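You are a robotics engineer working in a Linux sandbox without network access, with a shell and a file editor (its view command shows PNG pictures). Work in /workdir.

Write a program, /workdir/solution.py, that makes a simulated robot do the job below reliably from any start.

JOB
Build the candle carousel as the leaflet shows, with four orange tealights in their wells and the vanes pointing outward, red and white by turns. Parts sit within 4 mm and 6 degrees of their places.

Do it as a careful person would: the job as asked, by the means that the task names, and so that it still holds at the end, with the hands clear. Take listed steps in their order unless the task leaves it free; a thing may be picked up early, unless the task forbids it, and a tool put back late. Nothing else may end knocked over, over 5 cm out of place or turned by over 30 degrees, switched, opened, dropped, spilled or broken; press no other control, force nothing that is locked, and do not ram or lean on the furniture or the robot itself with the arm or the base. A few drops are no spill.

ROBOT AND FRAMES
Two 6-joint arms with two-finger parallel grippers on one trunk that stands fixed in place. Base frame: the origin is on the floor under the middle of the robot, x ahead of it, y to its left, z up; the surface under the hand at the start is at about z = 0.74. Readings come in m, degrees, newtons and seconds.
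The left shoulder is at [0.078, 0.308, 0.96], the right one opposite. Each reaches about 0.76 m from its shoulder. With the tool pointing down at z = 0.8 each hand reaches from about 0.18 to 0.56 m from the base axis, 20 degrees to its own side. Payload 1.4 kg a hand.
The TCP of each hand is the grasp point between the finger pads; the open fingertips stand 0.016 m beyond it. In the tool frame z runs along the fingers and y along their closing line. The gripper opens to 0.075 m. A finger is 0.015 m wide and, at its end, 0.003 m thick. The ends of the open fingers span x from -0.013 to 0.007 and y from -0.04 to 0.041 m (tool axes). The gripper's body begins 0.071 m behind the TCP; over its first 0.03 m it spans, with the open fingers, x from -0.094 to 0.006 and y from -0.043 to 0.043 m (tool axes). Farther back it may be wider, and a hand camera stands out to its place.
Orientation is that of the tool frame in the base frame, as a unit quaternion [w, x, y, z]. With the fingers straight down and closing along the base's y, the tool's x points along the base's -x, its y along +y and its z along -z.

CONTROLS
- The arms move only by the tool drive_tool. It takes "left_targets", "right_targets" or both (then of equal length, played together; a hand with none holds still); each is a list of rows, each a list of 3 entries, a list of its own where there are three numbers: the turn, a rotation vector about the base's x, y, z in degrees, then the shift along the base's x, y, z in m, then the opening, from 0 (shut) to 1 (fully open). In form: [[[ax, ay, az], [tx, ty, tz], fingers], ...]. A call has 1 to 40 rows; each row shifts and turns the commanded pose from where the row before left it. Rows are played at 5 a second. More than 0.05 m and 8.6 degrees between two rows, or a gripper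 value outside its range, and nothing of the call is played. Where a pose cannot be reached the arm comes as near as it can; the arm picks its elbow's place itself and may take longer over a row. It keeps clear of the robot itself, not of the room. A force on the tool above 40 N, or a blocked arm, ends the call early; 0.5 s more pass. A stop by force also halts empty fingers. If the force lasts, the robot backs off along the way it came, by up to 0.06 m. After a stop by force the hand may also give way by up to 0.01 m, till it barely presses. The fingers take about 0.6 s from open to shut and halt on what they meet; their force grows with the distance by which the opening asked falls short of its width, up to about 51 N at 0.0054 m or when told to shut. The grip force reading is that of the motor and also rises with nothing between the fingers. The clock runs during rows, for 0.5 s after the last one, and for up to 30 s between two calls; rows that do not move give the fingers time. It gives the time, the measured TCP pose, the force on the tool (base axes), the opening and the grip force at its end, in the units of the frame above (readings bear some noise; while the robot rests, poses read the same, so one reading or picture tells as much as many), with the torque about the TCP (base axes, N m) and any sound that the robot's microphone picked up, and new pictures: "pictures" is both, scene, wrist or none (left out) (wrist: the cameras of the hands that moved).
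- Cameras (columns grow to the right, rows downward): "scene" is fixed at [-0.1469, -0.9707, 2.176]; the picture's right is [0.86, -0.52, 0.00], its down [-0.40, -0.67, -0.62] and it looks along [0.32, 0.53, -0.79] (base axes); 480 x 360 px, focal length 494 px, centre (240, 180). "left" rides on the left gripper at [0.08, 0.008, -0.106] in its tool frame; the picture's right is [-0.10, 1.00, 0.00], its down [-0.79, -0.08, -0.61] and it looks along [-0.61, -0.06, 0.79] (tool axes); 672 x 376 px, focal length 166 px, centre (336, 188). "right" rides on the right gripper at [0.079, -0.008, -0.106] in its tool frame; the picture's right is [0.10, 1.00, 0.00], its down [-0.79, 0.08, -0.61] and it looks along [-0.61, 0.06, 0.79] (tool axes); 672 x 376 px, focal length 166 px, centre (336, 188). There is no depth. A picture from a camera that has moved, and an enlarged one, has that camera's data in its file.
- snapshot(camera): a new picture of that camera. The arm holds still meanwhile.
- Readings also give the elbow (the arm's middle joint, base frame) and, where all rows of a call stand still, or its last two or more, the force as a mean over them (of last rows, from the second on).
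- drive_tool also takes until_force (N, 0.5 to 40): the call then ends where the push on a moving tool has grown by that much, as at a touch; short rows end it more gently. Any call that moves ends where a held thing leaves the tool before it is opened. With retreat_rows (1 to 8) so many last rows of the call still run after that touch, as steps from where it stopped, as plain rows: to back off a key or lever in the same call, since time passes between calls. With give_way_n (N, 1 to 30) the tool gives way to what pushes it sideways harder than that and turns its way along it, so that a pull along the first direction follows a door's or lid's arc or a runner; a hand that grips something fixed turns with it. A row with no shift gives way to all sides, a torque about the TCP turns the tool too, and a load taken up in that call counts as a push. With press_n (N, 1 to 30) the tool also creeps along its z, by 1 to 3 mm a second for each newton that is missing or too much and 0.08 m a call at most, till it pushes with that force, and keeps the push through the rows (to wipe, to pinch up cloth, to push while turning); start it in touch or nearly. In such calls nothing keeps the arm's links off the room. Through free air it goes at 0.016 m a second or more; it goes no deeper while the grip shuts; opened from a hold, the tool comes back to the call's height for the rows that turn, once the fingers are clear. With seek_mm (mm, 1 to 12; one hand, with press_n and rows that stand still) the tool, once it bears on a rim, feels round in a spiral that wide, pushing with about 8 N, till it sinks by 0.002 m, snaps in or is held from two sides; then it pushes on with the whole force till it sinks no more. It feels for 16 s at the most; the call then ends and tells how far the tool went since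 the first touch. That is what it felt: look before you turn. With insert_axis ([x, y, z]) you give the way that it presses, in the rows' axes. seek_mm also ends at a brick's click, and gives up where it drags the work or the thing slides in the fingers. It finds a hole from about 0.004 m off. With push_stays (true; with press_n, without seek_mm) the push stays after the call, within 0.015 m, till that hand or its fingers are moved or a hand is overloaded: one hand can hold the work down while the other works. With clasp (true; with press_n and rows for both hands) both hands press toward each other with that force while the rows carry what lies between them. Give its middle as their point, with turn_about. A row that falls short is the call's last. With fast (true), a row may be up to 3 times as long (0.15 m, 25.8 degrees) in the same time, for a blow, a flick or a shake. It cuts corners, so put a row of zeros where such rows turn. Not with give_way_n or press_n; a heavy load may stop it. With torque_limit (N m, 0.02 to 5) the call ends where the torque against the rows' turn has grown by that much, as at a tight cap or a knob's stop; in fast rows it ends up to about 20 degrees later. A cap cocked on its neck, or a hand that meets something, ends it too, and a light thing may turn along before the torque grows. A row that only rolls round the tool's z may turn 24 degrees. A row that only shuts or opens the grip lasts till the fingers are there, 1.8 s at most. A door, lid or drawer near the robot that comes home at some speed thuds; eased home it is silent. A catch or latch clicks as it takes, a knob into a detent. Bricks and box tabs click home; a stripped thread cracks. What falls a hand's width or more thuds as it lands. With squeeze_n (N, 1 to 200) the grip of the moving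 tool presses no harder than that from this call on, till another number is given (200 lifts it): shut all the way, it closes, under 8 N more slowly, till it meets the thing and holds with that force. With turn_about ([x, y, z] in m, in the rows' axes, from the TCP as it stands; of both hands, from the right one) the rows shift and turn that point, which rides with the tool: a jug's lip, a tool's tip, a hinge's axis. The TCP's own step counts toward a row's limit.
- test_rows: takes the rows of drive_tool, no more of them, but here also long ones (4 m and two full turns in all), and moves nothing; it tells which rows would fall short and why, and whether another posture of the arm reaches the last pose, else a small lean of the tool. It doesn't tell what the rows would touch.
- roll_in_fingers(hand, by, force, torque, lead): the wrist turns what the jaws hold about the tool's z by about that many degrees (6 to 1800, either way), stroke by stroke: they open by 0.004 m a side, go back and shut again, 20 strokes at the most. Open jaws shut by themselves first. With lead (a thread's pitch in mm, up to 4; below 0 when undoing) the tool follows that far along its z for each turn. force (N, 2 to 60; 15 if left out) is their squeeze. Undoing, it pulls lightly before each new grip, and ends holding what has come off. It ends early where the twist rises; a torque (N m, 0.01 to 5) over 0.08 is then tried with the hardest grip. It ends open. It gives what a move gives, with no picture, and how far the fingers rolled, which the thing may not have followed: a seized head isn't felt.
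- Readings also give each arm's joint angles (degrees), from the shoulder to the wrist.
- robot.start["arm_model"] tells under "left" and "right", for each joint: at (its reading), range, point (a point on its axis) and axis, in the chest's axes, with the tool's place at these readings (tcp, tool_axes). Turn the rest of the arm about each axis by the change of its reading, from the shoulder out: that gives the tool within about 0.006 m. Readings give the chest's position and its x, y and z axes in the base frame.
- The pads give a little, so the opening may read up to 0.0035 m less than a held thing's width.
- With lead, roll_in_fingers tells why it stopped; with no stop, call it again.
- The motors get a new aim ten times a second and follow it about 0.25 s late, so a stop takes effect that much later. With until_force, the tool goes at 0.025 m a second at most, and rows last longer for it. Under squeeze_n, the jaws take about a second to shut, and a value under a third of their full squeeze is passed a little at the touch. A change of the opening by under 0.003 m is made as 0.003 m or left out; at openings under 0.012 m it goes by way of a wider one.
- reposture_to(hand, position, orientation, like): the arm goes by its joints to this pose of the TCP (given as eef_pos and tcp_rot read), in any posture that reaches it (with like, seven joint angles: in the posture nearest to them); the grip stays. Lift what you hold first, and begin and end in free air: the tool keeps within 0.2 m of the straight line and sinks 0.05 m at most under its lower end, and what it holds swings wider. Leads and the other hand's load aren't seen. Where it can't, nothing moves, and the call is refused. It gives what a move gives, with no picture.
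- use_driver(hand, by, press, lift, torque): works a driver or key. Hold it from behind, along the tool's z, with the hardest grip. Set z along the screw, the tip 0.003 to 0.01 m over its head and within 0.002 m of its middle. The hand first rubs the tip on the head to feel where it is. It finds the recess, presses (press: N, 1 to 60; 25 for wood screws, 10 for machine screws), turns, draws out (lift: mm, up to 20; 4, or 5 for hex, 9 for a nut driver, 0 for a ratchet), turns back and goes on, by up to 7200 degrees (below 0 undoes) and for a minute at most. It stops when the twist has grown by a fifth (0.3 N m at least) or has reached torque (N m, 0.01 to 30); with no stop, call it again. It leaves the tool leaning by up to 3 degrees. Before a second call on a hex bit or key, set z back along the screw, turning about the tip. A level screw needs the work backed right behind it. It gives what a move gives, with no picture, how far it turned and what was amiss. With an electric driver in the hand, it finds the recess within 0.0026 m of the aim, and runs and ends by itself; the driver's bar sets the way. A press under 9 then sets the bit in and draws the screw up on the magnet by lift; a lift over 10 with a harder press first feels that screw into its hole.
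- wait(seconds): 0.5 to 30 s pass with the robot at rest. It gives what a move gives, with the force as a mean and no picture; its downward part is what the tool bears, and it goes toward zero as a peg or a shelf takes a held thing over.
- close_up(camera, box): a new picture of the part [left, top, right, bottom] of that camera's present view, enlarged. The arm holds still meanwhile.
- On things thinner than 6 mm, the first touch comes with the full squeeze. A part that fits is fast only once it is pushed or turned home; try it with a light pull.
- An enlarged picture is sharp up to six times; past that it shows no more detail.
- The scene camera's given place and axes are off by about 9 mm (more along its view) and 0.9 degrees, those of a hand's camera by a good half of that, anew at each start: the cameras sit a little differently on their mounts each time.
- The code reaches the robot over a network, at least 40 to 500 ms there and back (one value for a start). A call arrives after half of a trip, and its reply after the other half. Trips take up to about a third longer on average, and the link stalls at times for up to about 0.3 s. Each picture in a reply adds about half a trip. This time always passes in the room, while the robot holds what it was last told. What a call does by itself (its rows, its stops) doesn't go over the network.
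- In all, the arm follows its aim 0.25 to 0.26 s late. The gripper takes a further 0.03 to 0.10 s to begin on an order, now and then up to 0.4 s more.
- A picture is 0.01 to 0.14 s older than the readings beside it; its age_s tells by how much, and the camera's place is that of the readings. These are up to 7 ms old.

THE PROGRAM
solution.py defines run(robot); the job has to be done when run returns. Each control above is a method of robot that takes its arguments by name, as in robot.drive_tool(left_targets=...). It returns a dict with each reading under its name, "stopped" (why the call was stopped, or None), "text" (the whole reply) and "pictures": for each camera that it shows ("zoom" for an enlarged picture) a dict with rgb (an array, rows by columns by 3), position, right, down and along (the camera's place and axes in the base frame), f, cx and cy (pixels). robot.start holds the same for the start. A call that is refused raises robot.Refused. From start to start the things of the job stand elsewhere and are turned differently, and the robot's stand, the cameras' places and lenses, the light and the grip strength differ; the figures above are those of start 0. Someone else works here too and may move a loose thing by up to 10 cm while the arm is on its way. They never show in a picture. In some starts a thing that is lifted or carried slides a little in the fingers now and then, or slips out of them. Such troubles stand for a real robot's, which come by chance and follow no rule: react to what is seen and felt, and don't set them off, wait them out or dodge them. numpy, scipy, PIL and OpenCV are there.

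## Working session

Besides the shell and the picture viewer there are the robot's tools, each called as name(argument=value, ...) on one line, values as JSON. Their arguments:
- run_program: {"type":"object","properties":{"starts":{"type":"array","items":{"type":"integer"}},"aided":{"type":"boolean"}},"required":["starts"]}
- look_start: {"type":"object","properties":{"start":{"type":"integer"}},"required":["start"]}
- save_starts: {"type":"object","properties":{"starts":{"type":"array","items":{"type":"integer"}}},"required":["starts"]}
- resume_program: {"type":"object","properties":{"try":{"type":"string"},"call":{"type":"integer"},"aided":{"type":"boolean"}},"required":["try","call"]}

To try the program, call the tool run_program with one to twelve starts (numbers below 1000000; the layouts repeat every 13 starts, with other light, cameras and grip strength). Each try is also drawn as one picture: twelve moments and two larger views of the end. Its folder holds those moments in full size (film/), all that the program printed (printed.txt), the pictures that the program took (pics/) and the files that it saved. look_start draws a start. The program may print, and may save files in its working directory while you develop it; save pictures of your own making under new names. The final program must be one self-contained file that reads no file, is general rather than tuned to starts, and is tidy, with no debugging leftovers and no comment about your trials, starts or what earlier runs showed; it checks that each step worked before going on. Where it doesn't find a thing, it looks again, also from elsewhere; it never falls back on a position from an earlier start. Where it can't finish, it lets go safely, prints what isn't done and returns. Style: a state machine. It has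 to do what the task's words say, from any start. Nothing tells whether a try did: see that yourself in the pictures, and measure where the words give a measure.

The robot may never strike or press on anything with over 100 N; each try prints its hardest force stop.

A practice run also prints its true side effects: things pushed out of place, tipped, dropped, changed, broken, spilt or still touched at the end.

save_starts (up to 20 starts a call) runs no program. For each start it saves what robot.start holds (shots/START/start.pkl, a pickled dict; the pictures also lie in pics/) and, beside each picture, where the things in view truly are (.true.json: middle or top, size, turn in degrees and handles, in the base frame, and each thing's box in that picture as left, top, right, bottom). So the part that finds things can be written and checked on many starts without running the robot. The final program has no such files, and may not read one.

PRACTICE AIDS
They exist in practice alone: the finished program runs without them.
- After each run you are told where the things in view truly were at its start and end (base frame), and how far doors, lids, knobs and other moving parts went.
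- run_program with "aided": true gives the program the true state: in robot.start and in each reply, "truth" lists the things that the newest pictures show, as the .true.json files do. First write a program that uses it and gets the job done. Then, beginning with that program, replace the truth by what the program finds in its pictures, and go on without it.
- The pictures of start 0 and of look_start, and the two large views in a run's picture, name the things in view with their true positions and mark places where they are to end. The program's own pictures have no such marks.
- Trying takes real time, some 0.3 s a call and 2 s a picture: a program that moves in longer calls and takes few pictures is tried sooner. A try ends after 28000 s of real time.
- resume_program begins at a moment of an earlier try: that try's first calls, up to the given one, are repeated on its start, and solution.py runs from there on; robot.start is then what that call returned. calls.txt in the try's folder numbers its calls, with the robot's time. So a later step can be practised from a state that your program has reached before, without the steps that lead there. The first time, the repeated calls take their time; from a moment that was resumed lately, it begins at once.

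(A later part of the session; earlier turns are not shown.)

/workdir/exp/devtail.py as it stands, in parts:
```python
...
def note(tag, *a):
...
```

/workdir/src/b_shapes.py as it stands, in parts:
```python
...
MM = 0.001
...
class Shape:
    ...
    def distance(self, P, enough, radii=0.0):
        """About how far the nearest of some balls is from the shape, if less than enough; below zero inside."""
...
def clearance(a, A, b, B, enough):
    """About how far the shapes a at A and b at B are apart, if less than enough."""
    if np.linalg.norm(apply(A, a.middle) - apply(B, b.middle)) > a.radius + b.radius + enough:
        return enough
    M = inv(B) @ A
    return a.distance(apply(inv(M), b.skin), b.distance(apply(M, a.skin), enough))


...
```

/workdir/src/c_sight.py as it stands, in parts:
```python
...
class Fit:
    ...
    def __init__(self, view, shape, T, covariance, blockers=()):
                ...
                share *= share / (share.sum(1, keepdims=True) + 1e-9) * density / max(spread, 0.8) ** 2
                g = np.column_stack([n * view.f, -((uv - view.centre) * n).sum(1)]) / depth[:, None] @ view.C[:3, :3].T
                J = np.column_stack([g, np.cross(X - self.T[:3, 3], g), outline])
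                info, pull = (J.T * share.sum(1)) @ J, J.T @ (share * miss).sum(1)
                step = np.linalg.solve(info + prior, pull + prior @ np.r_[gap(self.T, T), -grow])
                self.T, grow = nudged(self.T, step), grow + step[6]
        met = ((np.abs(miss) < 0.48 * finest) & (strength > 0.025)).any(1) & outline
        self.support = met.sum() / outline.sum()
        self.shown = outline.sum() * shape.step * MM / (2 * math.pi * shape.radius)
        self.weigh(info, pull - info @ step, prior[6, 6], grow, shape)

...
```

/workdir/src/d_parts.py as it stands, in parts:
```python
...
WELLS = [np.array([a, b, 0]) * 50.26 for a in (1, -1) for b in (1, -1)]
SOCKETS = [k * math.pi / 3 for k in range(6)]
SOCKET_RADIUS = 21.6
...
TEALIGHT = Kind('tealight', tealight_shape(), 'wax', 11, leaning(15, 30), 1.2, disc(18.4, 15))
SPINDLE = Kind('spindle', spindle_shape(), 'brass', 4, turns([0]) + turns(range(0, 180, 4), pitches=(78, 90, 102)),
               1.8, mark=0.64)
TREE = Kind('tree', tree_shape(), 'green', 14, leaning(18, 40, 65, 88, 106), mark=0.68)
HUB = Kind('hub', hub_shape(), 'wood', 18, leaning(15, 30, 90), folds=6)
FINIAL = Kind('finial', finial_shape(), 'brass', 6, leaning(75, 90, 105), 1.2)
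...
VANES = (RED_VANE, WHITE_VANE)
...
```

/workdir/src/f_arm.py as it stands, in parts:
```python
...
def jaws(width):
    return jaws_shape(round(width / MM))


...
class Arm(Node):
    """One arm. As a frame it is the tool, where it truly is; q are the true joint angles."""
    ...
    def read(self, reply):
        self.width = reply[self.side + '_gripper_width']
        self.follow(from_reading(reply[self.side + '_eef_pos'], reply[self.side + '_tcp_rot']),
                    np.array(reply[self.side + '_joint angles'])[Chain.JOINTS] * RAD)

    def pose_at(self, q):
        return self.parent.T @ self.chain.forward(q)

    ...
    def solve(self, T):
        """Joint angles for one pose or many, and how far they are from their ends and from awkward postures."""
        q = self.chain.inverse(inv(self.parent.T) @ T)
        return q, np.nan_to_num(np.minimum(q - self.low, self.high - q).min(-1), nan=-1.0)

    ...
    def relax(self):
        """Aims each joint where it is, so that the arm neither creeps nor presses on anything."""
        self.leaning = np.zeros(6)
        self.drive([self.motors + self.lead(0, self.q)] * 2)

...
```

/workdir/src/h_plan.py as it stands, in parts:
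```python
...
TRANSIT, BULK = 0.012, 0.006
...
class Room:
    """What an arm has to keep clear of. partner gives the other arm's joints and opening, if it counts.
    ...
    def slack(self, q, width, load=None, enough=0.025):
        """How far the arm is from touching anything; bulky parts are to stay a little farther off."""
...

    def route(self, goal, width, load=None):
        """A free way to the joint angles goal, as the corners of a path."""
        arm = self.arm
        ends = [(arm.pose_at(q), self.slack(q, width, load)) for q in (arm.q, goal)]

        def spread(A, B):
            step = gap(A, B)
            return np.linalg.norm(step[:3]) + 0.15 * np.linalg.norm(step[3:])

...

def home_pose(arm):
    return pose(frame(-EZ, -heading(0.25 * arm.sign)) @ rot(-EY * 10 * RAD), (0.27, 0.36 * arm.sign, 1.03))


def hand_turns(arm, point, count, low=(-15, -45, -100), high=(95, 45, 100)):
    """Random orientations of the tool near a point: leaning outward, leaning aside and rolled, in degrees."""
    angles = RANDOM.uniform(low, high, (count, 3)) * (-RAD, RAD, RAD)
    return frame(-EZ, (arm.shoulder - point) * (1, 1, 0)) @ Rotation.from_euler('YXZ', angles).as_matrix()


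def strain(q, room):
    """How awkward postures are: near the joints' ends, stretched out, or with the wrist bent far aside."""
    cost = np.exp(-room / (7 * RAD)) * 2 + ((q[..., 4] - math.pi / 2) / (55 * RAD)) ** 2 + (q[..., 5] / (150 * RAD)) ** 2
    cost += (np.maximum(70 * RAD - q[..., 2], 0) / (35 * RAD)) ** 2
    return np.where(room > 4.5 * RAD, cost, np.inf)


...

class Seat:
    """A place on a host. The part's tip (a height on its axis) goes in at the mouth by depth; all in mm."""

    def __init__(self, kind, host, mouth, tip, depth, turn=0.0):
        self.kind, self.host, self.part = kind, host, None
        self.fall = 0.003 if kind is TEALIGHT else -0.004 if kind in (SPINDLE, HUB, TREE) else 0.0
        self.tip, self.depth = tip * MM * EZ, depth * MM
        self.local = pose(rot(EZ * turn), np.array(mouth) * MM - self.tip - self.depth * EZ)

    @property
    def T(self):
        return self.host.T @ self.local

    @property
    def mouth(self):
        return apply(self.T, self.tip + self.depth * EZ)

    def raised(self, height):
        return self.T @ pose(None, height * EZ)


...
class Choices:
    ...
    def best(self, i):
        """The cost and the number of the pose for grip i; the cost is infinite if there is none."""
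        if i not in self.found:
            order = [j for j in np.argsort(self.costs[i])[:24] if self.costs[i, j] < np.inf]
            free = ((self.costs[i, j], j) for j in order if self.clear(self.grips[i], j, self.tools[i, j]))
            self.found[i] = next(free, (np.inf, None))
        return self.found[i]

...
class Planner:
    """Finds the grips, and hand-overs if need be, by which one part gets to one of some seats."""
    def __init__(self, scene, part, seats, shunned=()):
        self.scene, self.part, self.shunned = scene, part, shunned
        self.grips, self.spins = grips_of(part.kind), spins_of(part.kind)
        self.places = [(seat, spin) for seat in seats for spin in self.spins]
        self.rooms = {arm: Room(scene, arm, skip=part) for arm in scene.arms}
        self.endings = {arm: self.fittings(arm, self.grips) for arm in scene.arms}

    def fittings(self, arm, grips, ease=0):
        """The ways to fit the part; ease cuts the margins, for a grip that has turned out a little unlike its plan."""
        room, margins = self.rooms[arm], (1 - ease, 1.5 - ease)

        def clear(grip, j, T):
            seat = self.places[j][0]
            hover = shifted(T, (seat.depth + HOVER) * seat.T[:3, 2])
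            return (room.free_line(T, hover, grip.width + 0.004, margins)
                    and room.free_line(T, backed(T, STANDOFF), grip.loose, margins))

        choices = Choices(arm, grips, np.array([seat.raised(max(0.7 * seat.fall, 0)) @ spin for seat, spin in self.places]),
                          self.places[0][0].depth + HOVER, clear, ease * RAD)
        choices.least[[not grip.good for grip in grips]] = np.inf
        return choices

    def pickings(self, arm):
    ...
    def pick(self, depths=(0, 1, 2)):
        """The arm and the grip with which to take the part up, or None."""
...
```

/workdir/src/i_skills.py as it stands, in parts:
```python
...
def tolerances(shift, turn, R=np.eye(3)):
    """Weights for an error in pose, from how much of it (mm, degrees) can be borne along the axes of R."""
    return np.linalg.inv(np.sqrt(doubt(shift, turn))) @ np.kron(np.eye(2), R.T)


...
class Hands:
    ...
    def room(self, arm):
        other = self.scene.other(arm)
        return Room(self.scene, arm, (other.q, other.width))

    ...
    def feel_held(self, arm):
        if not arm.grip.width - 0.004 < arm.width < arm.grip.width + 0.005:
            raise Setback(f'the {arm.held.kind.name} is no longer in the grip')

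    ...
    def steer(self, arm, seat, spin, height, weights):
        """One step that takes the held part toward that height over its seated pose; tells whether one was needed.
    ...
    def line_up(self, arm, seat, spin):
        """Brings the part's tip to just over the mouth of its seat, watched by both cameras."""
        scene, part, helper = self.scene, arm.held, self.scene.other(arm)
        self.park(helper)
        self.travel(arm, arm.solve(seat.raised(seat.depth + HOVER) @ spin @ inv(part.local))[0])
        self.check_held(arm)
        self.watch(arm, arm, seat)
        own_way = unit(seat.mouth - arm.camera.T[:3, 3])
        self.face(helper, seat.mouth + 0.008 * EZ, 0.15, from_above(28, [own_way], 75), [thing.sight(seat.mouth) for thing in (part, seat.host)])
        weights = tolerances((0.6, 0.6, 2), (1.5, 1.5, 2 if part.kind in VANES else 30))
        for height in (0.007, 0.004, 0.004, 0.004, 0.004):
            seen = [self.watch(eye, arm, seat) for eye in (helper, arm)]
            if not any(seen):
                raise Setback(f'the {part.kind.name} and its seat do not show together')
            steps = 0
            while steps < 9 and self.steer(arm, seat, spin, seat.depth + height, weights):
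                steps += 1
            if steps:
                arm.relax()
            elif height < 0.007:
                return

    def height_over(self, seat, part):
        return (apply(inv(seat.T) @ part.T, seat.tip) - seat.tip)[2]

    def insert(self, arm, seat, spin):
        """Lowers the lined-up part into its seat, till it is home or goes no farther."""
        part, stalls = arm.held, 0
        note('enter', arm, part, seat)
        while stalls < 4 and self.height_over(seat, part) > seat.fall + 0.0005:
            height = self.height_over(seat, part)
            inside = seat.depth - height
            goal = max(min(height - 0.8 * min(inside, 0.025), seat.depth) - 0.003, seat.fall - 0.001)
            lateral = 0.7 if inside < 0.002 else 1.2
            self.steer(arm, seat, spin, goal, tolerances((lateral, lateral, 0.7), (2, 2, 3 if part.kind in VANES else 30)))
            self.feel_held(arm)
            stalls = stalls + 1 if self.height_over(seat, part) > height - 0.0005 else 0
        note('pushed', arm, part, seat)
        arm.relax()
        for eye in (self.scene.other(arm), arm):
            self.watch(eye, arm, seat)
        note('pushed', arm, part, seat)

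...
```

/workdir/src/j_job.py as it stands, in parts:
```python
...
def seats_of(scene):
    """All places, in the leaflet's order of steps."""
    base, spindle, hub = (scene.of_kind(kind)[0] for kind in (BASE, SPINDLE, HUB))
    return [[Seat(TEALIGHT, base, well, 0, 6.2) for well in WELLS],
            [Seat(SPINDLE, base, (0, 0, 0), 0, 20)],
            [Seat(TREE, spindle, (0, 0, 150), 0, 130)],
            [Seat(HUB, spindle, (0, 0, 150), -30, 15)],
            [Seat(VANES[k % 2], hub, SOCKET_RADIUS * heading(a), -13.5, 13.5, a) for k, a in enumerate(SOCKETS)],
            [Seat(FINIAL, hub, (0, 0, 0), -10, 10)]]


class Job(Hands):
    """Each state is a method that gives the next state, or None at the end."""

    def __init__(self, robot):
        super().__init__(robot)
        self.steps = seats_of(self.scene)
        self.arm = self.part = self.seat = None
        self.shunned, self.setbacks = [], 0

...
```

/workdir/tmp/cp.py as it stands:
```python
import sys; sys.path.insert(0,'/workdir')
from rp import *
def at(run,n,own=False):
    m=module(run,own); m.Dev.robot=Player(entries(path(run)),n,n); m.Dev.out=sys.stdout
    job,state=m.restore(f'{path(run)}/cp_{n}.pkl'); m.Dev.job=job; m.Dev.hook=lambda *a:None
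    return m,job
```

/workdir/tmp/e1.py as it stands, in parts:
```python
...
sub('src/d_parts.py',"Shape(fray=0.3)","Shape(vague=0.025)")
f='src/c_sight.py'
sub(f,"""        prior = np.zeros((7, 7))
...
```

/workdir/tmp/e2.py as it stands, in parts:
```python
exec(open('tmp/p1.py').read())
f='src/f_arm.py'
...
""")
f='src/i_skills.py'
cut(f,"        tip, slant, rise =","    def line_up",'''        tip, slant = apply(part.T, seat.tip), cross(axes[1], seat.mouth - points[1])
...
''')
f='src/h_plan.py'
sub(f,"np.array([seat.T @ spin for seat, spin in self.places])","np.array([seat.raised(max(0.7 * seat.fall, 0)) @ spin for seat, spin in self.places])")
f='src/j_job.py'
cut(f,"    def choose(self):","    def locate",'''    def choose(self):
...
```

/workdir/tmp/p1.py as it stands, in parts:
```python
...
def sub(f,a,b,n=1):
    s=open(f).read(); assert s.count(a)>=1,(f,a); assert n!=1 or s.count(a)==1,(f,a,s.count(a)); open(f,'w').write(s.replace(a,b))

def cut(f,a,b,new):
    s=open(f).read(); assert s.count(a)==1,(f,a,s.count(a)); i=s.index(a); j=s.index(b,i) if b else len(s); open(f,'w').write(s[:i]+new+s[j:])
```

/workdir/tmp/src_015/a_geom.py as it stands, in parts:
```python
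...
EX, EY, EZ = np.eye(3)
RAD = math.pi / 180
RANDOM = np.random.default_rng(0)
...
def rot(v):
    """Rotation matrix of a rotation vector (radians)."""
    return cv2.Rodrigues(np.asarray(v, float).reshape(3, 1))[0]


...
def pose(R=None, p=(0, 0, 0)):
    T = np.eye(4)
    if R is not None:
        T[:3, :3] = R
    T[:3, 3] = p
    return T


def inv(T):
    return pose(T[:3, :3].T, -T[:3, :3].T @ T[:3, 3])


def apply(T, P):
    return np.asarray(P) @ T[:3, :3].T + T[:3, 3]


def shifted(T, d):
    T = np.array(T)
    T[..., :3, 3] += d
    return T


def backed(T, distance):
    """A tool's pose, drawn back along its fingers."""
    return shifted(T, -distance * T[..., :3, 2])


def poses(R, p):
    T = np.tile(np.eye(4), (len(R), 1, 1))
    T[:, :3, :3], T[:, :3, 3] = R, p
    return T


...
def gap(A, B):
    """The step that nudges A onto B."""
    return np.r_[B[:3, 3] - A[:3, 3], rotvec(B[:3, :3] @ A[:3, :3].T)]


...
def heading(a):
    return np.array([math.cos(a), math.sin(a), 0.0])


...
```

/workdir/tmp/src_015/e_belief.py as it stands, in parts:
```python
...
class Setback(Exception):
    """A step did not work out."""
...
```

```bash
cd /workdir; cat > nt.sh <<'EOF'
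#!/bin/bash
# nt.sh run from to [exclude-regex]
awk -v a=$2 -v b=${3:-99999} '($1+0>=a && $1+0<=b) || (/^   / && p) {p=1; print; next} {p=0}' runs/$1/notes.txt | grep -v -E "^[0-9]+ (${4:-move|nudge})" | sed -E 's/ +/ /g; s/\[ /[/g; s/ \]/]/g; s/F None//; s/clock None//' | cut -c1-${W:-210}
EOF
chmod +x nt.sh; ./nt.sh 017_start2 262 345 "move|nudge"
```

```text
262 steer -4 [-0.31 -0.07 -3.29 -0.35 -0.11 0.13]
263 pushed left tip [-0.53 1.03 -4.52] tilt [0.59 0.45 -0.] sd [0.38 0.34 0.5 0.16 0.16 1.28] q [35.92 64.14 55.65 32.27 88.66 -1.16] F [-7.9, 5.7, 3.4] true[523. -33. 769.] d[6.93 -9.76 -0.19] yaw 94.0 tilt 1
265 measure right tealight ok sup 0.93 shown 0.47 sur 2.0 r 0.19 [2.91 3.24 -1.69 -0.07 -0.15 -0.]
265 measure right base ok sup 0.89 shown 0.50 sur 1.5 r 0.19 [0.05 0.1 -0.11 -0.09 0.09 -0.09]
266 measure left tealight ok sup 1.00 shown 0.71 sur 0.9 r 0.14 [2.02 -1.81 -1.46 -0.01 -0.01 -0.]
266 measure left base ok sup 0.99 shown 0.45 sur 6.0 r 0.10 [0.1 0.19 -0.42 0.11 0.19 -0.]
266 pushed left tip [-0.79 0.7 -3.63] tilt [0.55 0.38 -0.] sd [0.14 0.13 0.12 0.13 0.14 1.28] q [35.96 64.01 55.72 32.28 88.66 -1.15]  true[523. -33. 769.] d[6.68 -10.09 0.71] yaw 94.0 tilt 1
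268 state CHECK tealight clock 447.6 real 307 cpu 4
269 measure left base ok sup 0.97 shown 0.61 sur 1.4 r 0.14 [-0.24 -0.13 -0.49 0.05 0.14 -0.07]
269 measure left tealight ok sup 1.00 shown 0.90 sur 2.8 r 0.17 [2.63 -2.45 -4.6 -0.46 -0.16 0.]
270 measure right base ok sup 0.85 shown 0.61 sur 0.9 r 0.19 [-0.02 -0.09 -0.02 -0.07 0.1 0.04]
270 measure right tealight ok sup 1.00 shown 0.90 sur 2.4 r 0.19 [3.67 2.5 -1.92 -0.39 -0.36 -0.01]
270 seated tealight [0.8 0.14] [-0.54 0.39 0.42 -0.14 -0.01 0.] true[523. -33. 767.] d[6.88 -10.31 0.55] yaw 94.0 tilt 0
270 state CHOOSE tealight  real 308 cpu 4
270 plan 0 0.02 1
270 state LOCATE spindle  real 309 cpu 4
273 inspect spindle 0.8
273 measure left spindle ok sup 0.98 shown 0.55 sur 0.3 r 0.20 [2.8 0.95 -0.4 0.28 -0.81 -0.05]
275 inspect spindle 0.71
275 measure left spindle ok sup 0.99 shown 0.56 sur 5.4 r 0.20 [0.7 -1.35 -1.66 0.51 0.28 -0.03]
275 things 
 spindle [569.75 374.99 825.06] z[0.02 -0. 1.] yaw -0 true[554. 387. 826.] d[15.75 -12.01 -0.94] yaw -89.0 tilt 1
275 state PICK spindle  real 317 cpu 5
275 plan 0 0.02 1
278 measure left spindle ok sup 0.99 shown 0.58 sur 10.7 r 0.16 [-0.42 2.39 2.07 -1.17 -0.67 -0.18]
280 measure left spindle ok sup 0.94 shown 0.58 sur 9.7 r 0.15 [0.9 0.39 0.08 -0.11 -0.09 -0.38]
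281 grasp left spindle err(tool) [-0.39 0.22 0.43 0.11 -0.29 0.03] q [-9.01 43.98 82.44 25.92 89.58 0.79] G [-3.87 -0.68 80.81] [0.49 0.09 -0.87]
284 measure left spindle ok sup 0.98 shown 0.35 sur 7.2 r 0.13 [-0.81 -0.03 -0.52 0.05 0.69 -0.]
284 state CARRY spindle  real 335 cpu 5
284 state FIT spindle  real 335 cpu 5
286 measure left spindle ok sup 1.00 shown 0.35 sur 6.5 r 0.13 [-0.67 0.43 -0.39 0.51 0.69 0.]
287 measure left spindle NO sup 0.97 shown 0.10 sur -1.0 r 0.13 [0.23 -0.27 -0.68 -0.18 -0.15 0.]
287 track spindle 1.0 1.0 [7.91 -7.35 -10.55 -7.37 -8.3 -2.87]
287 measure left base ok sup 0.92 shown 0.97 sur 2.5 r 0.21 [0.45 1.5 0.02 0.09 -0.01 0.12]
289 measure right spindle ok sup 0.90 shown 0.12 sur 3.7 r 0.14 [-0.25 -1.38 -3.13 -0.84 -0.52 0.03]
289 measure right base ok sup 0.91 shown 0.94 sur 2.4 r 0.19 [-0.33 -0.73 0.36 -0.01 -0.13 0.01]
290 measure left spindle NO sup 0.88 shown 0.10 sur -1.0 r 0.13 [-0.19 0.11 -0.24 0.08 0.04 0.02]
290 track spindle 0.97 0.97 [-0.71 0.52 0.26 1.91 2.37 -0.76]
290 measure left base ok sup 0.92 shown 0.97 sur 0.8 r 0.21 [-0.1 0.01 0.1 -0.09 0.03 -0.01]
290 steer 7 [8.6 -3.48 -21.41 0.89 0.48 0.29]
291 steer 7 [1.92 0.08 2.2 -0.5 -0.58 1.2]
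292 steer 7 [-0.14 1.07 0.4 -0.42 0.16 1.88]
293 steer 7 [2.49 -0.39 1.76 -1.04 -0.26 2.34]
294 steer 7 [1.91 -0.72 1.65 -1.27 -0.03 3.]
295 steer 7 [-0.79 0.41 0.75 -1.08 0.58 3.41]
296 steer 7 [-0.33 -0.8 0.94 -1.24 0.43 3.43]
297 steer 7 [0.36 0.04 0.96 -1.02 0.26 2.89]
299 measure right spindle ok sup 0.90 shown 0.19 sur 4.4 r 0.14 [0.37 0.34 0.78 -0.12 -0.31 -0.03]
299 measure right base ok sup 0.91 shown 0.87 sur 3.0 r 0.19 [-0.25 -0.17 0.16 0.04 -0.09 -0.02]
300 measure left spindle ok sup 0.90 shown 0.17 sur 3.4 r 0.13 [0.02 -0.17 0.02 -0.01 -0.02 0.04]
300 measure left base ok sup 0.94 shown 0.93 sur 9.9 r 0.19 [-0.49 -1.06 1.05 -0.24 -0.01 -0.13]
300 steer 4 [-0.21 -1.84 -2.17 -1.01 0.46 2.64]
301 steer 4 [0.09 -0.32 -1.83 -0.55 0.14 1.65]
302 steer 4 [0.09 -0.56 2.22 -0.94 -0.2 1.73]
303 steer 4 [0.73 0.25 1.68 -0.7 -0.25 1.54]
304 steer 4 [0.34 -0.16 1.37 -0.77 -0.14 1.73]
305 steer 4 [0.46 -0.34 0.87 -0.76 -0.11 1.73]
307 measure right spindle ok sup 0.91 shown 0.21 sur 1.2 r 0.14 [-0.05 0.01 -0.14 -0.04 -0.06 -0.01]
307 measure right base ok sup 0.90 shown 0.89 sur 1.4 r 0.19 [-0.13 -0.18 0.07 0.02 -0.09 -0.06]
308 measure left spindle ok sup 0.95 shown 0.19 sur 3.5 r 0.13 [-0.06 -0.02 -0.07 0.04 -0.01 0.04]
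308 measure left base ok sup 0.91 shown 0.97 sur 1.4 r 0.19 [-0.15 -0.14 0.16 -0.06 -0.03 -0.14]
308 steer 4 [0.36 -0.37 1.56 -0.81 -0.15 1.6]
309 steer 4 [0.18 -0.1 1. -0.73 -0.07 1.57]
311 measure right spindle ok sup 0.92 shown 0.21 sur 3.0 r 0.15 [-0.16 0.12 0.01 -0.02 -0.07 -0.01]
311 measure right base ok sup 0.90 shown 0.90 sur 1.1 r 0.19 [-0.09 -0.08 0.13 0.01 -0.09 -0.05]
312 measure left spindle ok sup 0.97 shown 0.19 sur 2.9 r 0.13 [-0.03 -0.02 -0.04 -0.01 0.03 -0.01]
312 measure left base ok sup 0.91 shown 0.98 sur 10.6 r 0.19 [0.06 0.52 0.09 -0.01 -0. -0.01]
312 steer 4 [0.27 -0.55 1.17 -0.76 -0.14 1.54]
313 steer 4 [-0.24 -0.54 0.78 -0.73 -0.06 1.52]
314 steer 4 [0.04 -0.16 0.96 -0.62 -0.16 1.31]
316 measure right spindle ok sup 0.92 shown 0.20 sur 2.5 r 0.14 [-0.19 -0. -0.14 -0.03 -0.05 -0.01]
316 measure right base ok sup 0.90 shown 0.90 sur 1.9 r 0.19 [-0.15 -0.05 0.01 -0.01 -0.07 -0.04]
317 measure left spindle ok sup 0.92 shown 0.19 sur 3.3 r 0.13 [0.01 -0.1 -0. -0.01 0.01 -0.]
317 measure left base ok sup 0.89 shown 0.97 sur 4.4 r 0.19 [-0.1 0.46 -0.06 -0.02 0.03 -0.03]
317 steer 4 [0.44 0.08 0.74 -0.57 -0.22 1.17]
317 enter left tip [0.75 -0.96 3.26] tilt [0.57 0.21 -0.] sd [0.12 0.13 0.14 0.15 0.1 1.23] q [36.32 41.5 81.85 28.2 88.16 -1.98]  true[465. 1. 844.] d[6.37 -8.3 0.24] yaw -140.0 tilt 1
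317 steer -3 [0.44 0.08 -6.26 -0.57 -0.22 1.17]
318 steer -9 [0.96 -0.36 -5.74 -1.06 -0.76 1.18]
319 steer -21 [0.78 0.07 -11.21 -1.2 -1.03 1.11]
320 steer -25 [0.62 -0.12 -6.62 -1.4 -1.31 1.08]
321 steer -25 [0.56 -0.15 -6.37 -1.41 -1.32 1.08]
322 steer -25 [0.76 0.39 -5.91 -1.43 -1.29 1.11]
323 steer -25 [1.02 0.62 -5.37 -1.51 -1.32 1.17]
324 steer -25 [0.7 0.23 -4.94 -1.56 -1.3 1.27]
325 steer -25 [0.48 0.62 -4.4 -1.56 -1.31 1.16]
326 steer -25 [0.31 0.71 -3.94 -1.59 -1.37 1.16]
327 steer -25 [0.13 0.63 -3.44 -1.63 -1.49 1.11]
328 steer -25 [0.47 0.71 -3.15 -1.75 -1.61 1.16]
329 steer -25 [0.32 0.72 -3.08 -1.75 -1.61 1.23]
330 steer -25 [0.66 0.52 -2.91 -1.96 -1.91 1.14]
331 pushed left tip [-0.67 -0.66 -22.01] tilt [2.06 2.04 -0.] sd [0.74 0.62 0.7 0.19 0.17 1.23] q [36.49 45.84 79.58 28.49 88.32 -1.91] F [-17.5, 12.6, 19.4] true[466. 2. 821.] d[6.34 -10.95 -2.12] yaw -139.0 t
333 measure right spindle ok sup 1.00 shown 0.18 sur 4.7 r 0.15 [0.03 0.03 0.07 -0.07 -0.26 -0.01]
333 measure right base ok sup 1.00 shown 1.38 sur 20.3 r 0.19 [-0.68 0.8 0.37 0.16 0.19 0.09]
334 measure left spindle ok sup 0.85 shown 0.27 sur 5.7 r 0.13 [-0.13 -0.2 0. -0.11 0.09 -0.06]
334 measure left base ok sup 0.98 shown 1.52 sur 11.1 r 0.17 [-0.31 -1.27 0.22 -0.14 0.11 -0.18]
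334 pushed left tip [-0.93 1.3 -20.12] tilt [2.17 2. -0.] sd [0.15 0.19 0.23 0.16 0.11 1.22] q [36.39 45.51 79.72 28.81 88.42 -1.96]  true[466. 2. 821.] d[6.05 -9.13 -0.23] yaw -139.0 tilt 2
336 state CHECK spindle clock 545.7 real 402 cpu 7
337 measure left base ok sup 0.99 shown 1.75 sur 0.7 r 0.21 [-0.02 -0.1 -0.13 0.06 0.07 -0.08]
337 measure left spindle ok sup 0.99 shown 0.56 sur 4.1 r 0.16 [0.2 -0.76 0.09 0.8 1.66 0.03]
338 measure right base ok sup 1.00 shown 1.35 sur 0.5 r 0.19 [0.03 0.02 -0. 0.02 0.1 -0.02]
338 measure right spindle ok sup 0.99 shown 0.56 sur 6.0 r 0.15 [0.66 -0.54 0.34 -1.85 -1.94 -0.41]
338 seated spindle [2.13 1.87] [-0.27 0.21 0.37 1.06 1.55 -0.] true[466. 2. 821.] d[6.11 -8.76 0.32] yaw -139.0 tilt 2
338 state CHOOSE spindle  real 403 cpu 7
338 plan 0 0.33 2
338 state LOCATE tree  real 404 cpu 7
341 inspect tree 0.92
341 measure left tree ok sup 0.94 shown 1.05 sur 0.2 r 0.18 [-0.74 -0.12 1.21 0.07 -0.39 4.34]
343 inspect tree 0.94
343 measure left tree ok sup 0.98 shown 1.06 sur 0.0 r 0.18 [-0. -0. -0.01 0.01 0. 0.]
343 things 
 tree [390.38 202.25 786.97] z[-0. -0.01 1.] yaw 4 true[380. 208. 787.] d[10.38 -5.75 -0.03] yaw -10.0 tilt 0
343 state PICK tree  real 413 cpu 9
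343 plan 0 0.33 2
345 setback no free way for the right arm
345 state RECOVER tree clock 566.4 real 434 cpu 26
```

```bash
cd /workdir; cat > tmp/g2.py <<'EOF'
exec(open('tmp/cp.py').read())
import time
m,job=at('017_start2',345)
arm=job.arm; P=m.Planner(job.scene,job.part,job.seats); a,g=P.pick()
print(a.side,arm.side,g.G[:3,2],g.G[:3,3],g.width)
T=m.backed(job.part.T@g.G,m.STANDOFF); q=a.solve(T)[0]; r=job.room(a)
print(T[:3,3],T[:3,2],q/m.RAD,r.slack(q,a.width),r.slack(a.q,a.width),P.rooms[a].slack(q,a.width))
for arm in job.scene.arms:
    pk=P.pickings(arm); e=P.endings[arm]
    for i in np.argsort(pk.least+e.least)[:8]:
        g=P.grips[i]
        print(arm.side,i,round(g.width*1e3),round(np.degrees(np.arctan2(np.hypot(*g.G[:2,2]),-g.G[2,2]))*np.sign(g.G[0,2])),'pick',round(pk.least[i],2),round(pk.best(i)[0],2),'end',round(e.least[i],2),round(e.best(i)[0],2))
EOF
./py tmp/g2.py
```

```text
345 plan 0 0.33 2
right right [ 0.41  0.49 -0.77] [-0.01 -0.01  0.04] 0.04
[0.37 0.18 0.82] [ 0.38  0.53 -0.76] [57.12 48.77 79.42 11.83 91.34  2.66] 0.009740672938295522 0.025 0.009740672938295522
left 47 50 30 pick 0.09 0.09 end 0.05 inf
left 25 40 30 pick 0.18 0.18 end 0.22 inf
left 48 50 40 pick 0.42 0.42 end 0.07 inf
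left 9 30 30 pick 0.17 0.17 end 0.35 0.35
left 10 30 40 pick 0.46 0.46 end 0.17 0.17
left 26 40 40 pick 0.51 0.51 end 0.17 0.17
left 49 50 50 pick 0.98 0.98 end 0.18 0.18
left 11 30 50 pick 1.06 1.06 end 0.28 0.28
right 48 50 40 pick 0.07 0.07 end 0.06 inf
right 26 40 40 pick 0.17 0.17 end 0.16 0.16
right 10 30 40 pick 0.17 0.17 end 0.16 0.16
right 49 50 50 pick 0.18 0.18 end 0.18 0.18
right 11 30 50 pick 0.28 0.28 end 0.28 0.28
right 27 40 50 pick 0.28 0.28 end 0.28 0.28
right 50 50 60 pick 0.34 inf end 0.36 0.36
right 47 50 30 pick 0.7 0.7 end 0.01 inf
```

```bash
cd /workdir; cat > tmp/g3.py <<'EOF'
exec(open('tmp/cp.py').read())
import time
m,job=at('017_start2',345)
arm=job.arm; P=m.Planner(job.scene,job.part,job.seats); a,g=P.pick()
T=m.backed(job.part.T@g.G,m.STANDOFF); q=a.solve(T)[0]; r=job.room(a)
print('home',a.T[:3,3],a.q/m.RAD)
for d in (0,0.01,0.02,0.04,0.07,0.1):
    print(d,[round(r.slack(a.solve(X)[0],a.width)*1e3,1) for X in (m.shifted(T,d*m.EZ),m.backed(T,d),m.shifted(T,-d*m.EY),m.shifted(T,d*m.EX),m.shifted(T,-d*m.EX))])
print([round(r.slack(p,a.width)*1e3) for p in np.linspace(a.q,q,20)])
T_,balls=a.balls(q)
for s,B,e in r.solids: print(round(s.radius,3),B[:3,3],round(s.distance(m.apply(m.inv(B),balls),0.05,m.Arm.RADII),3),round(m.clearance(m.PALM,T_,s,B,0.05),3),round(m.clearance(m.jaws(a.width),T_,s,B,0.05),3)) if min(s.distance(m.apply(m.inv(B),balls),0.05,m.Arm.RADII),m.clearance(m.PALM,T_,s,B,0.05),m.clearance(m.jaws(a.width),T_,s,B,0.05))<0.03 else 0
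for k in range(3):
    t=time.time()
    try: print(len(r.route(q,a.width)),time.time()-t)
    except m.Setback as e: print(e,time.time()-t)
EOF
./py tmp/g3.py
```

```text
345 plan 0 0.33 2
home [ 0.27 -0.36  1.03] [-15.63  -9.8  102.    77.72  88.97  -1.34]
0 [np.float64(9.7), np.float64(9.7), np.float64(9.7), np.float64(9.7), np.float64(9.7)]
0.01 [np.float64(8.6), np.float64(6.9), np.float64(9.0), np.float64(6.9), np.float64(5.9)]
0.02 [np.float64(7.4), np.float64(5.9), np.float64(8.2), np.float64(1.5), np.float64(2.0)]
0.04 [np.float64(5.4), np.float64(14.6), np.float64(15.3), np.float64(-3.1), np.float64(0.3)]
0.07 [np.float64(8.2), np.float64(8.6), 25.0, np.float64(8.7), np.float64(1.9)]
0.1 [np.float64(10.7), np.float64(15.9), np.float64(20.8), np.float64(11.4), np.float64(-12.0)]
[25, 25, 25, 25, 25, 25, 25, 25, 25, 25, 25, 25, 24, 13, 1, 10, 25, 22, 15, 10]
0.04 [0.39 0.2  0.75] 0.05 0.05 0.012
0.341 [0. 0. 0.] 0.016 0.05 0.05
no free way for the right arm 18.934113264083862
2 1.825749158859253
no free way for the right arm 20.24833846092224
```

```bash
cd /workdir; cat > tmp/e3.py <<'EOF'
exec(open('tmp/p1.py').read())
f='src/h_plan.py'
cut(f,"    def route(self","def home_pose",'''    def waypoints(self, A, B):
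        """Joint angles of poses by which the tool might get from A to B."""
        vias = [shifted(T, h * EZ) for T in (A, B) for h in (0.02, 0.05, 0.1, 0.16)] + [home_pose(self.arm)]
        vias += [backed(T, d) for T in (A, B) for d in (0.03, 0.07)]
        vias += [shifted(T, d * heading(k * math.pi / 3)) for T in (A, B) for d in (0.04, 0.1) for k in range(6)]
        middle = (A[:3, 3] + B[:3, 3]) / 2
        places = middle * (1, 1, 0) + RANDOM.uniform((-0.17, -0.15, 0.9), (0.05, 0.15, 1.13), (50, 3))
        q, room = self.arm.solve(np.concatenate([vias, poses(hand_turns(self.arm, middle, 50), places)]))
        return q[room > 2 * RAD]

    def route(self, goal, width, load=None):
        """A free way to the joint angles goal, as the corners of a path; a narrow one only if no wide one is found."""
        arm = self.arm
        ends = [(arm.pose_at(q), self.slack(q, width, load)) for q in (arm.q, goal)]

        def spread(A, B):
            step = gap(A, B)
            return np.linalg.norm(step[:3]) + 0.15 * np.linalg.norm(step[3:])

        def spare(q, margin):
            T = arm.pose_at(q)
            slack = self.slack(q, width, load)
            return slack if slack >= min(margin, *(s - 0.001 + 12 * margin * spread(E, T) for E, s in ends)) else None

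        def passable(a, b, margin):
            marks = [arm.pose_at(q) for q in np.linspace(a, b, 5)]
            length, s = sum(map(spread, marks, marks[1:])) + 1e-6, 0.0
            while s < 1:
                slack = spare(b + s * (a - b), margin)
                if slack is None:
                    return False
                s += max(0.005, slack - 0.004) / length
            return True

        for margin in (TRANSIT, 0.007, 0.004, 0.002):
            nodes = np.vstack([arm.q, goal, self.waypoints(ends[0][0], ends[1][0])])
            usable = functools.lru_cache(maxsize=None)(lambda i: i == 1 or spare(nodes[i], margin) is not None)
            path = shortest_way(nodes, lambda i, j: usable(j) and passable(nodes[i], nodes[j], margin))
            if path:
                return path
        raise Setback(f'no free way for the {arm.side} arm')


def shortest_way(nodes, linked, tries=400):
    """The postures on the shortest way from the first of the nodes to the second, or None."""
    far = np.linalg.norm((nodes[:, None] - nodes) * (1, 1, 0.8, 0.5, 0.5, 0.3), axis=2) + 0.05
    ways, queue = {0: []}, [(far[0, j] + far[j, 1], far[0, j], j, 0) for j in range(1, len(nodes))]
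    heapq.heapify(queue)
    while queue and tries and 1 not in ways:
        _, cost, i, before = heapq.heappop(queue)
        if i not in ways:
            tries -= 1
            if linked(before, i):
                ways[i] = ways[before] + [nodes[i]]
                for j in set(range(len(nodes))) - set(ways):
                    heapq.heappush(queue, (cost + far[i, j] + far[j, 1], cost + far[i, j], j, i))
    return ways.get(1)


''')
sub(f,"    cost += (np.maximum(70 * RAD - q[..., 2], 0) / (35 * RAD)) ** 2\n","    cost += (np.maximum(70 * RAD - q[..., 2], 0) / (35 * RAD)) ** 2 + (np.maximum(q[..., 0] - 40 * RAD, 0) / (25 * RAD)) ** 2\n")
sub(f,"near the joints' ends, stretched out, or with the wrist bent far aside.","near the joints' ends, stretched out, across the trunk or with the wrist bent aside.")
sub(f,"self.rooms = {arm: Room(scene, arm, skip=part) for arm in scene.arms}","self.rooms = {arm: Room(scene, arm, skip=part) for arm in scene.arms}")
cut(f,"class Seat:","    @property\n    def T(self):\n        return self.host",'''class Seat:
    """A place on a host. The part's tip (a height on its axis) goes in at the mouth by depth, if it is aimed to within
    leeway; it is let go when it has no more than fall to go. All are given in mm."""

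    def __init__(self, kind, host, mouth, tip, depth, leeway, fall=0.0, turn=0.0):
        self.kind, self.host, self.part = kind, host, None
        self.tip, self.depth, self.leeway, self.fall = tip * MM * EZ, depth * MM, leeway, fall * MM
        self.local = pose(rot(EZ * turn), np.array(mouth) * MM - self.tip - self.depth * EZ)

''')
sub(f,"seat.raised(max(0.7 * seat.fall, 0))","seat.raised(0.7 * seat.fall)")
f='src/j_job.py'
cut(f,"    return [[Seat(TEALIGHT","class Job",'''    return [[Seat(TEALIGHT, base, well, 0, 6.2, 0.6, 3) for well in WELLS],
            [Seat(SPINDLE, base, (0, 0, 0), 0, 20, 1.0, 0.5)],
            [Seat(TREE, spindle, (0, 0, 150), 0, 130, 1.3, 1.5)],
            [Seat(HUB, spindle, (0, 0, 150), -30, 15, 1.0, -4)],
            [Seat(VANES[k % 2], hub, SOCKET_RADIUS * heading(a), -13.5, 13.5, 0.7, turn=a) for k, a in enumerate(SOCKETS)],
            [Seat(FINIAL, hub, (0, 0, 0), -10, 10, 0.9)]]


''')
f='src/i_skills.py'
sub(f,"""        weights = tolerances((0.6, 0.6, 2), (1.5, 1.5, 2 if part.kind in VANES else 30))
        for height in (0.007, 0.004, 0.004, 0.004, 0.004):""","""        weights = tolerances((seat.leeway, seat.leeway, 2), (1.5, 1.5, 2 if part.kind in VANES else 30))
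        for height in (0.006, 0.004, 0.004, 0.004, 0.004):""")
sub(f,"elif height < 0.007:","elif height < 0.006:")
cut(f,"        while stalls < 4 and","        note('pushed', arm, part, seat)\n        arm.relax()",'''        while stalls < 4 and self.height_over(seat, part) > seat.fall + 0.0005:
            height = self.height_over(seat, part)
            inside = seat.depth - height
            goal = max(min(height - 0.8 * min(inside, 0.025), seat.depth) - 0.003, seat.fall - 0.0015)
            leeway = max(seat.leeway, 1.2 * (inside > 0.002))
            self.steer(arm, seat, spin, goal, tolerances((leeway, leeway, 0.7), (2, 2, 3 if part.kind in VANES else 30)))
            self.feel_held(arm)
            stalls += self.height_over(seat, part) > 0.7 * height + 0.3 * goal
''')
f='src/c_sight.py'
sub(f,"(2 * math.pi * shape.radius)","(2 * math.pi * min(shape.radius, 0.035))")
EOF
./py tmp/e3.py && ./py build.py dev && ./py tmp/g3.py | tail -3; cat >> exp/devtail.py <<'EOF'
_restore = restore
def restore(path):
    job, state = _restore(path)
    for old, new in zip(sum(job.steps, []), sum(seats_of(job.scene), [])):
        part = old.part; old.__dict__.update(new.__dict__); old.part = part
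    for k, v in Job.FRESH.items() if hasattr(Job, 'FRESH') else ():
        job.__dict__.setdefault(k, v)
    return job, state
EOF
./py build.py resume 017_start2 343 pick
```

```text
dev 2197 lines
1 0.017073869705200195
1 0.016579627990722656
1 0.016521930694580078
resume 2206 lines
```

resume_program(try="017_start2", call=343, aided=true)

```text
start 2: the program ran to its end; ended at 1079 s after 321 calls; force stops 0; side effects: none; picture: runs/018_start2/film.png
truly, at the start (base frame, m): carousel base middle [0.464, 0.003, 0.753], turned 104.0 degrees; spindle middle [0.554, 0.387, 0.826], turned -89.0 degrees; wooden tree middle [0.38, 0.208, 0.787], turned -10.0 degrees; vane hub middle [0.606, 0.223, 0.761], turned -103.0 degrees; finial middle [0.554, 0.317, 0.786], turned -89.0 degrees; orange tealight middle [0.341, 0.359, 0.756], turned 18.0 degrees; orange tealight middle [0.335, 0.285, 0.756], turned -49.0 degrees; orange tealight middle [0.478, 0.383, 0.756], turned 145.0 degrees; orange tealight middle [0.426, 0.322, 0.756], turned -86.0 degrees; red vane middle [0.34, -0.179, 0.755], turned 135.0 degrees; white vane middle [0.446, -0.18, 0.765], turned -89.0 degrees; red vane middle [0.454, -0.328, 0.753], turned -114.0 degrees; white vane middle [0.356, -0.27, 0.76], turned -14.0 degrees; red vane middle [0.602, -0.169, 0.747], turned -98.0 degrees; white vane middle [0.528, -0.291, 0.765], turned -89.0 degrees; vane board middle [0.443, -0.238, 0.752], turned -89.0 degrees
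truly, at the end (base frame, m): carousel base middle [0.464, 0.003, 0.753], turned 104.0 degrees; wooden tree middle [0.464, 0.003, 0.804], turned -37.0 degrees; vane hub middle [0.463, 0.003, 0.894], turned -141.0 degrees; finial middle [0.554, 0.317, 0.786], turned -89.0 degrees; orange tealight middle [0.501, 0.063, 0.767], turned -24.0 degrees; orange tealight middle [0.404, 0.041, 0.767], turned -88.0 degrees; orange tealight middle [0.523, -0.034, 0.767], turned 98.0 degrees; orange tealight middle [0.426, -0.057, 0.767], turned -132.0 degrees; red vane middle [0.331, -0.025, 0.747], turned 123.0 degrees; white vane middle [0.341, -0.091, 0.749], turned -20.0 degrees; red vane middle [0.454, -0.328, 0.753], turned -114.0 degrees; white vane middle [0.583, -0.003, 0.747], turned -103.0 degrees; red vane middle [0.602, -0.169, 0.747], turned -98.0 degrees; white vane middle [0.528, -0.29, 0.765], turned -89.0 degrees; vane board middle [0.443, -0.238, 0.752], turned -89.0 degrees; plastic tray middle [0.7, -0.47, 0.758], turned -90.0 degrees
SETBACK 664 no grip is found for the red vane
```

```bash
cd /workdir; W=200 ./nt.sh 018_start2 343 664 "move|nudge|measure|steer|state|things|inspect" | grep -v "^ "
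```

```text
343 plan 0 0.53 1
349 grasp left tree err(tool) [0.61 0.44 -0.66 -0.05 0.14 0.06] q [16.5 14.4 135.71 1.14 90.12 0.8] G [-6.51 2.37 62.01] [0.47 -0.17 -0.87]
382 enter left tip [0.89 0.4 4.91] tilt [0.11 0.98 0.02] sd [0.17 0.19 0.23 0.2 0.16 2.86] q [35.52 42.22 54.42 57.31 86.97 -2.13]  true[471. -1. 939.] d[5.57 -7.93 0.16] yaw -36.0 tilt 3
391 pushed left tip [-3.94 3.16 -130.29] tilt [-0.22 0.46 0.01] sd [1.3 1.1 1.16 0.26 0.27 2.86] q [35.81 44.27 82.38 26.69 86.91 -2.27] F [-6.3, 3.9, 1.7] true[465. 3. 804.] d[6.39 -8.96 -0.02] yaw -
393 track spindle -0.0 0.0 [-0.16 0.59 0.43 -0.45 -0.25 0.8]
394 pushed left tip [-4.22 2.57 -129.61] tilt [-0.4 0.33 0.02] sd [0.24 0.29 0.44 0.21 0.17 2.84] q [35.82 44.12 82.61 26.46 86.84 -2.3]  true[465. 3. 804.] d[6.17 -9.35 0.64] yaw -37.0 tilt 1
398 seated tree [1.07 1.92] [0.34 -0.09 -0.5 -1.02 -1.63 -0.] true[464. 3. 804.] d[6.97 -9.01 -0.08] yaw -36.0 tilt 0
398 plan 0 0.35 1
403 plan 0 0.28 1
414 grasp left hub err(tool) [-0.67 -0.57 0.49 0.1 -0.08 0.09] q [8.56 63.88 59.86 30.32 90.64 4.29] G [-5.8 2.11 -5.43] [0.6 -0.22 -0.77]
422 track hub 0.88 0.77 [-3.03 2.51 -0.84 0.79 0.49 0.75]
433 enter left tip [-0.08 -0.09 3.51] tilt [-0.19 0.19 0.01] sd [0.17 0.18 0.25 0.18 0.16 2.37] q [35.73 30.38 86.53 25.92 87.4 -1.11]  true[466. 1. 914.] d[8.22 -9.01 0.58] yaw -137.0 tilt 2
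440 pushed left tip [1.82 -1.79 -17.63] tilt [0.84 1.32 0.] sd [0.44 0.39 0.63 0.19 0.18 2.37] q [35.85 33.32 86.19 24.85 87.53 -1.23] F [-6.7, 4.9, 3.4] true[468. 0. 894.] d[8.41 -9.98 -0.58] yaw -13
442 track spindle 1.02 1.0 [0.07 0.82 0.19 -1.95 3.56 -1.11]
443 track spindle 1.01 1.0 [0.28 -0.35 -0.49 0.73 1.04 -1.01]
443 pushed left tip [1.81 -1.67 -17.07] tilt [0.75 1.19 0.] sd [0.21 0.25 0.27 0.17 0.15 2.14] q [35.81 33.16 86.35 24.73 87.56 -1.12]  true[468. 0. 894.] d[8.54 -9.59 -0.02] yaw -137.0 tilt 3
447 seated hub [1.69 23.12] [0.19 0.24 -1.68 -1.03 0.42 -23.1] true[466. 2. 894.] d[8.22 -9.35 0.35] yaw -137.0 tilt 1
447 plan 0 1.15 1
452 plan 0 1.16 1
458 grasp right white vane err(tool) [0.12 -0.67 -0.29 -0.06 0.08 0.] q [12.06 13.7 142.35 6.64 104.81 22.51] G [9.57 0. 17.14] [0.5 0. -0.87]
466 track white vane 0.93 0.93 [2.72 3.32 -1.63 -0.55 -0.55 1.61]
466 track hub 0.51 0.42 [0.24 -0.62 1.35 -0.16 1.42 -0.42]
471 track hub 0.53 0.45 [-0.17 -2.14 0.85 -0.66 1.41 2.54]
472 track hub 1.05 0.98 [-1.4 0.67 -0.35 -0.01 -0.08 0.33]
480 track hub 0.43 0.35 [-0.25 0.67 3.03 0.76 0.61 1.36]
484 track hub 0.54 0.46 [2.24 -0.96 0.38 -2.73 3.03 5.11]
485 enter right tip [0.1 0.11 3.48] tilt [-0.49 0.56 0.01] sd [0.23 0.25 0.23 0.17 0.17 0.18] q [34.77 47.62 48.43 56.22 85.31 -6.25]  true[513. 46. 925.] d[7.33 -10.77 2.11] yaw 43.0 tilt 3
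490 pushed right tip [1.98 1.22 -1.93] tilt [-0.52 0.59 0.02] sd [0.39 0.34 0.39 0.18 0.18 0.18] q [34.76 48.25 48.54 55.53 85.32 -6.26] F [-0.9, -0.8, 4.7] true[515. 48. 921.] d[7.22 -11.65 0.66] yaw
492 track hub 1.09 1.0 [3.35 -1.83 0.03 -2.61 2.33 -0.7]
493 track hub 1.08 0.99 [-0.52 4.04 -0.08 0.2 -0.14 0.64]
493 pushed right tip [-0.28 -0.44 1.69] tilt [2.15 -2.13 -0.06] sd [0.22 0.24 0.24 0.24 0.24 0.24] q [34.8 47.97 48.54 55.46 85.3 -6.27]  true[516. 48. 922.] d[6.34 -11. 2.4] yaw 43.0 tilt 2
496 track white vane 0.4 0.39 [-8.22 -4.82 0.12 -6.01 -3.98 -6.79]
497 track white vane 0.38 0.39 [-1.19 -1.95 -0.48 2.97 1.78 5.12]
497 seated white vane [17.14 3.09] [0.13 -0.4 15.1 2.13 -2. 1.02] true[583. -3. 747.] d[-60.73 39.98 177.41] yaw -103.0 tilt 36
497 plan 0 2.63 1
502 plan 0 2.69 1
508 grasp right white vane err(tool) [-0.36 -0.69 0.18 -0.21 -0.12 -0.27] q [11.67 38.27 102.3 32.34 58.69 -76.06] G [17.43 0. 17.14] [-0.5 0. -0.87]
516 track hub 0.83 0.72 [-2.62 -0.75 1.67 0.74 -0.58 -2.74]
517 track hub 0.99 1.0 [2.4 1.48 -1.39 0.58 -0.42 0.51]
524 track hub 0.48 0.35 [-1.57 -1.44 0.45 -2.35 1.54 -4.78]
525 track hub 1.0 1.0 [-2.27 0.14 -0.42 -0.49 -2.9 0.01]
536 track hub 0.67 0.53 [-3.45 -0.83 1.58 -0.45 0.24 -1.97]
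547 track hub 0.95 0.81 [-3.8 -1.98 1.86 -0.2 -1.91 0.38]
548 track hub 1.02 1.0 [2.38 2.96 -1.14 0.42 0.04 0.07]
556 track hub 0.63 0.5 [-2.31 -2.39 0.09 3.13 0.4 3.51]
561 enter right tip [0.89 0.15 3.6] tilt [-1. 3. -0.07] sd [0.36 0.29 0.31 0.22 0.25 0.3] q [44.59 45.37 51.34 71.7 118.51 61.85] F [0.3, 0.2, -1.0] true[411. 24. 926.] d[7.4 -7.38 1.73] yaw 160.0 til
566 pushed right tip [3.94 2.67 0.5] tilt [-1.36 2.58 -0.08] sd [0.47 0.43 0.6 0.23 0.26 0.31] q [44.78 46.52 50.17 71.69 119.09 61.89] F [-3.7, -5.0, 4.0] true[414. 26. 924.] d[7.33 -6.78 0.25] yaw 1
568 track hub 0.98 0.83 [0.66 -0.8 1.14 -1.56 0.43 -0.94]
569 track hub 0.72 0.69 [1.38 3. 0.4 2.5 0.52 -1.04]
569 pushed right tip [3.29 3.24 1.48] tilt [0.5 2. -0.08] sd [0.21 0.64 0.27 0.29 0.27 0.34] q [44.7 46.31 50.19 71.75 119.14 61.89]  true[415. 26. 925.] d[6.67 -7.55 0.91] yaw 160.0 tilt 3
572 track white vane 0.22 0.22 [2.95 0.81 -0.27 -7.37 -2.93 2.22]
573 track white vane 0.44 0.45 [0.67 2.64 -3.13 0.29 2.39 -1.68]
573 seated white vane [16.93 2.11] [3.57 2.82 14.83 0.14 1.97 -0.73] true[341. -91. 749.] d[80.63 109.18 176.67] yaw -21.0 tilt 149
578 plan 2 3.72 3
586 grasp right red vane err(tool) [0.24 -0.78 0.21 0.02 -0.23 -0.02] q [-6.46 26.16 144.44 -13.67 55.5 36.88] G [8.38 0. 18.72] [0.26 0. -0.97]
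597 grasp left red vane err(tool) [-0.17 -0.52 0.74 0.26 0.04 0.16] q [21.03 10.18 126.39 -3.89 57.07 -11.84] G [61.39 -14.4 -2.06] [0.34 0.81 0.47]
611 grasp right red vane err(tool) [0.18 -0.17 0.52 -0.21 0.18 0.16] q [32.31 -5.31 126.57 -1.43 66.84 9.24] G [14.59 0. 18.46] [-0.26 0. -0.97]
619 track hub 1.01 0.96 [-4.09 3.99 -3.31 -0.13 -0.59 -1.44]
621 track hub 1.02 0.92 [-2.01 -2.86 1.51 0.39 -0.54 -0.03]
622 track hub 1.05 1.0 [1.92 2.73 -1.34 0.34 -0.1 -0.31]
631 track hub 0.65 0.56 [-1.35 -2.14 1.6 0.81 -0.04 0.04]
632 track hub 1.06 1.0 [0.58 -1.84 -0.71 2.15 0.44 -0.36]
638 track hub 0.98 0.9 [-1.39 -3.07 2.13 1.86 -0.53 1.53]
639 track hub 1.07 1.0 [0.92 3.85 -2.01 -0.03 0.01 -0.8]
643 track hub 0.52 0.44 [-0.98 -1.99 0.53 0.94 1.11 1.1]
647 track hub 0.47 0.41 [0.18 0.08 1.17 1.66 -0.4 1.48]
648 enter right tip [-0.45 0.18 3.53] tilt [-1.82 0.91 -0.06] sd [0.21 0.2 0.26 0.22 0.22 0.25] q [35.88 42.25 55.37 66.51 90.46 -3.42]  true[419. -34. 925.] d[7.53 -8.7 1.4] yaw -140.0 tilt 1
652 pushed right tip [0.55 1.01 0.52] tilt [-1.8 0.96 -0.06] sd [0.41 0.35 0.45 0.23 0.23 0.26] q [35.89 42.61 55.44 66.1 90.61 -2.73] F [-11.1, -8.3, 0.7] true[420. -33. 923.] d[7.25 -8.5 0.4] yaw -1
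654 track hub 0.46 0.39 [-0.87 -1.98 1.79 -0.93 -0.73 1.69]
655 track hub 1.07 1.0 [-2.02 -0.49 -0.5 0.66 -1.04 -0.13]
655 pushed right tip [1.65 1.82 3.43] tilt [-2.32 2.14 -0.08] sd [0.25 0.24 0.31 0.28 0.27 0.32] q [35.93 42.39 55.38 66.32 90.45 -2.7]  true[419. -33. 924.] d[7.28 -8.24 1.32] yaw -140.0 tilt 1
658 track red vane 0.08 0.08 [-7.5 -6.64 -0.65 5.45 9.63 -7.35]
659 track red vane 0.51 0.5 [-2.42 -1.68 2.75 -3.29 -2.77 -0.66]
659 seated red vane [19.12 2.94] [1.19 1.82 16.97 -2.19 1.95 -0.16] true[331. -25. 747.] d[95.27 -16.24 178.3] yaw 123.0 tilt 36
664 setback no grip is found for the red vane
```

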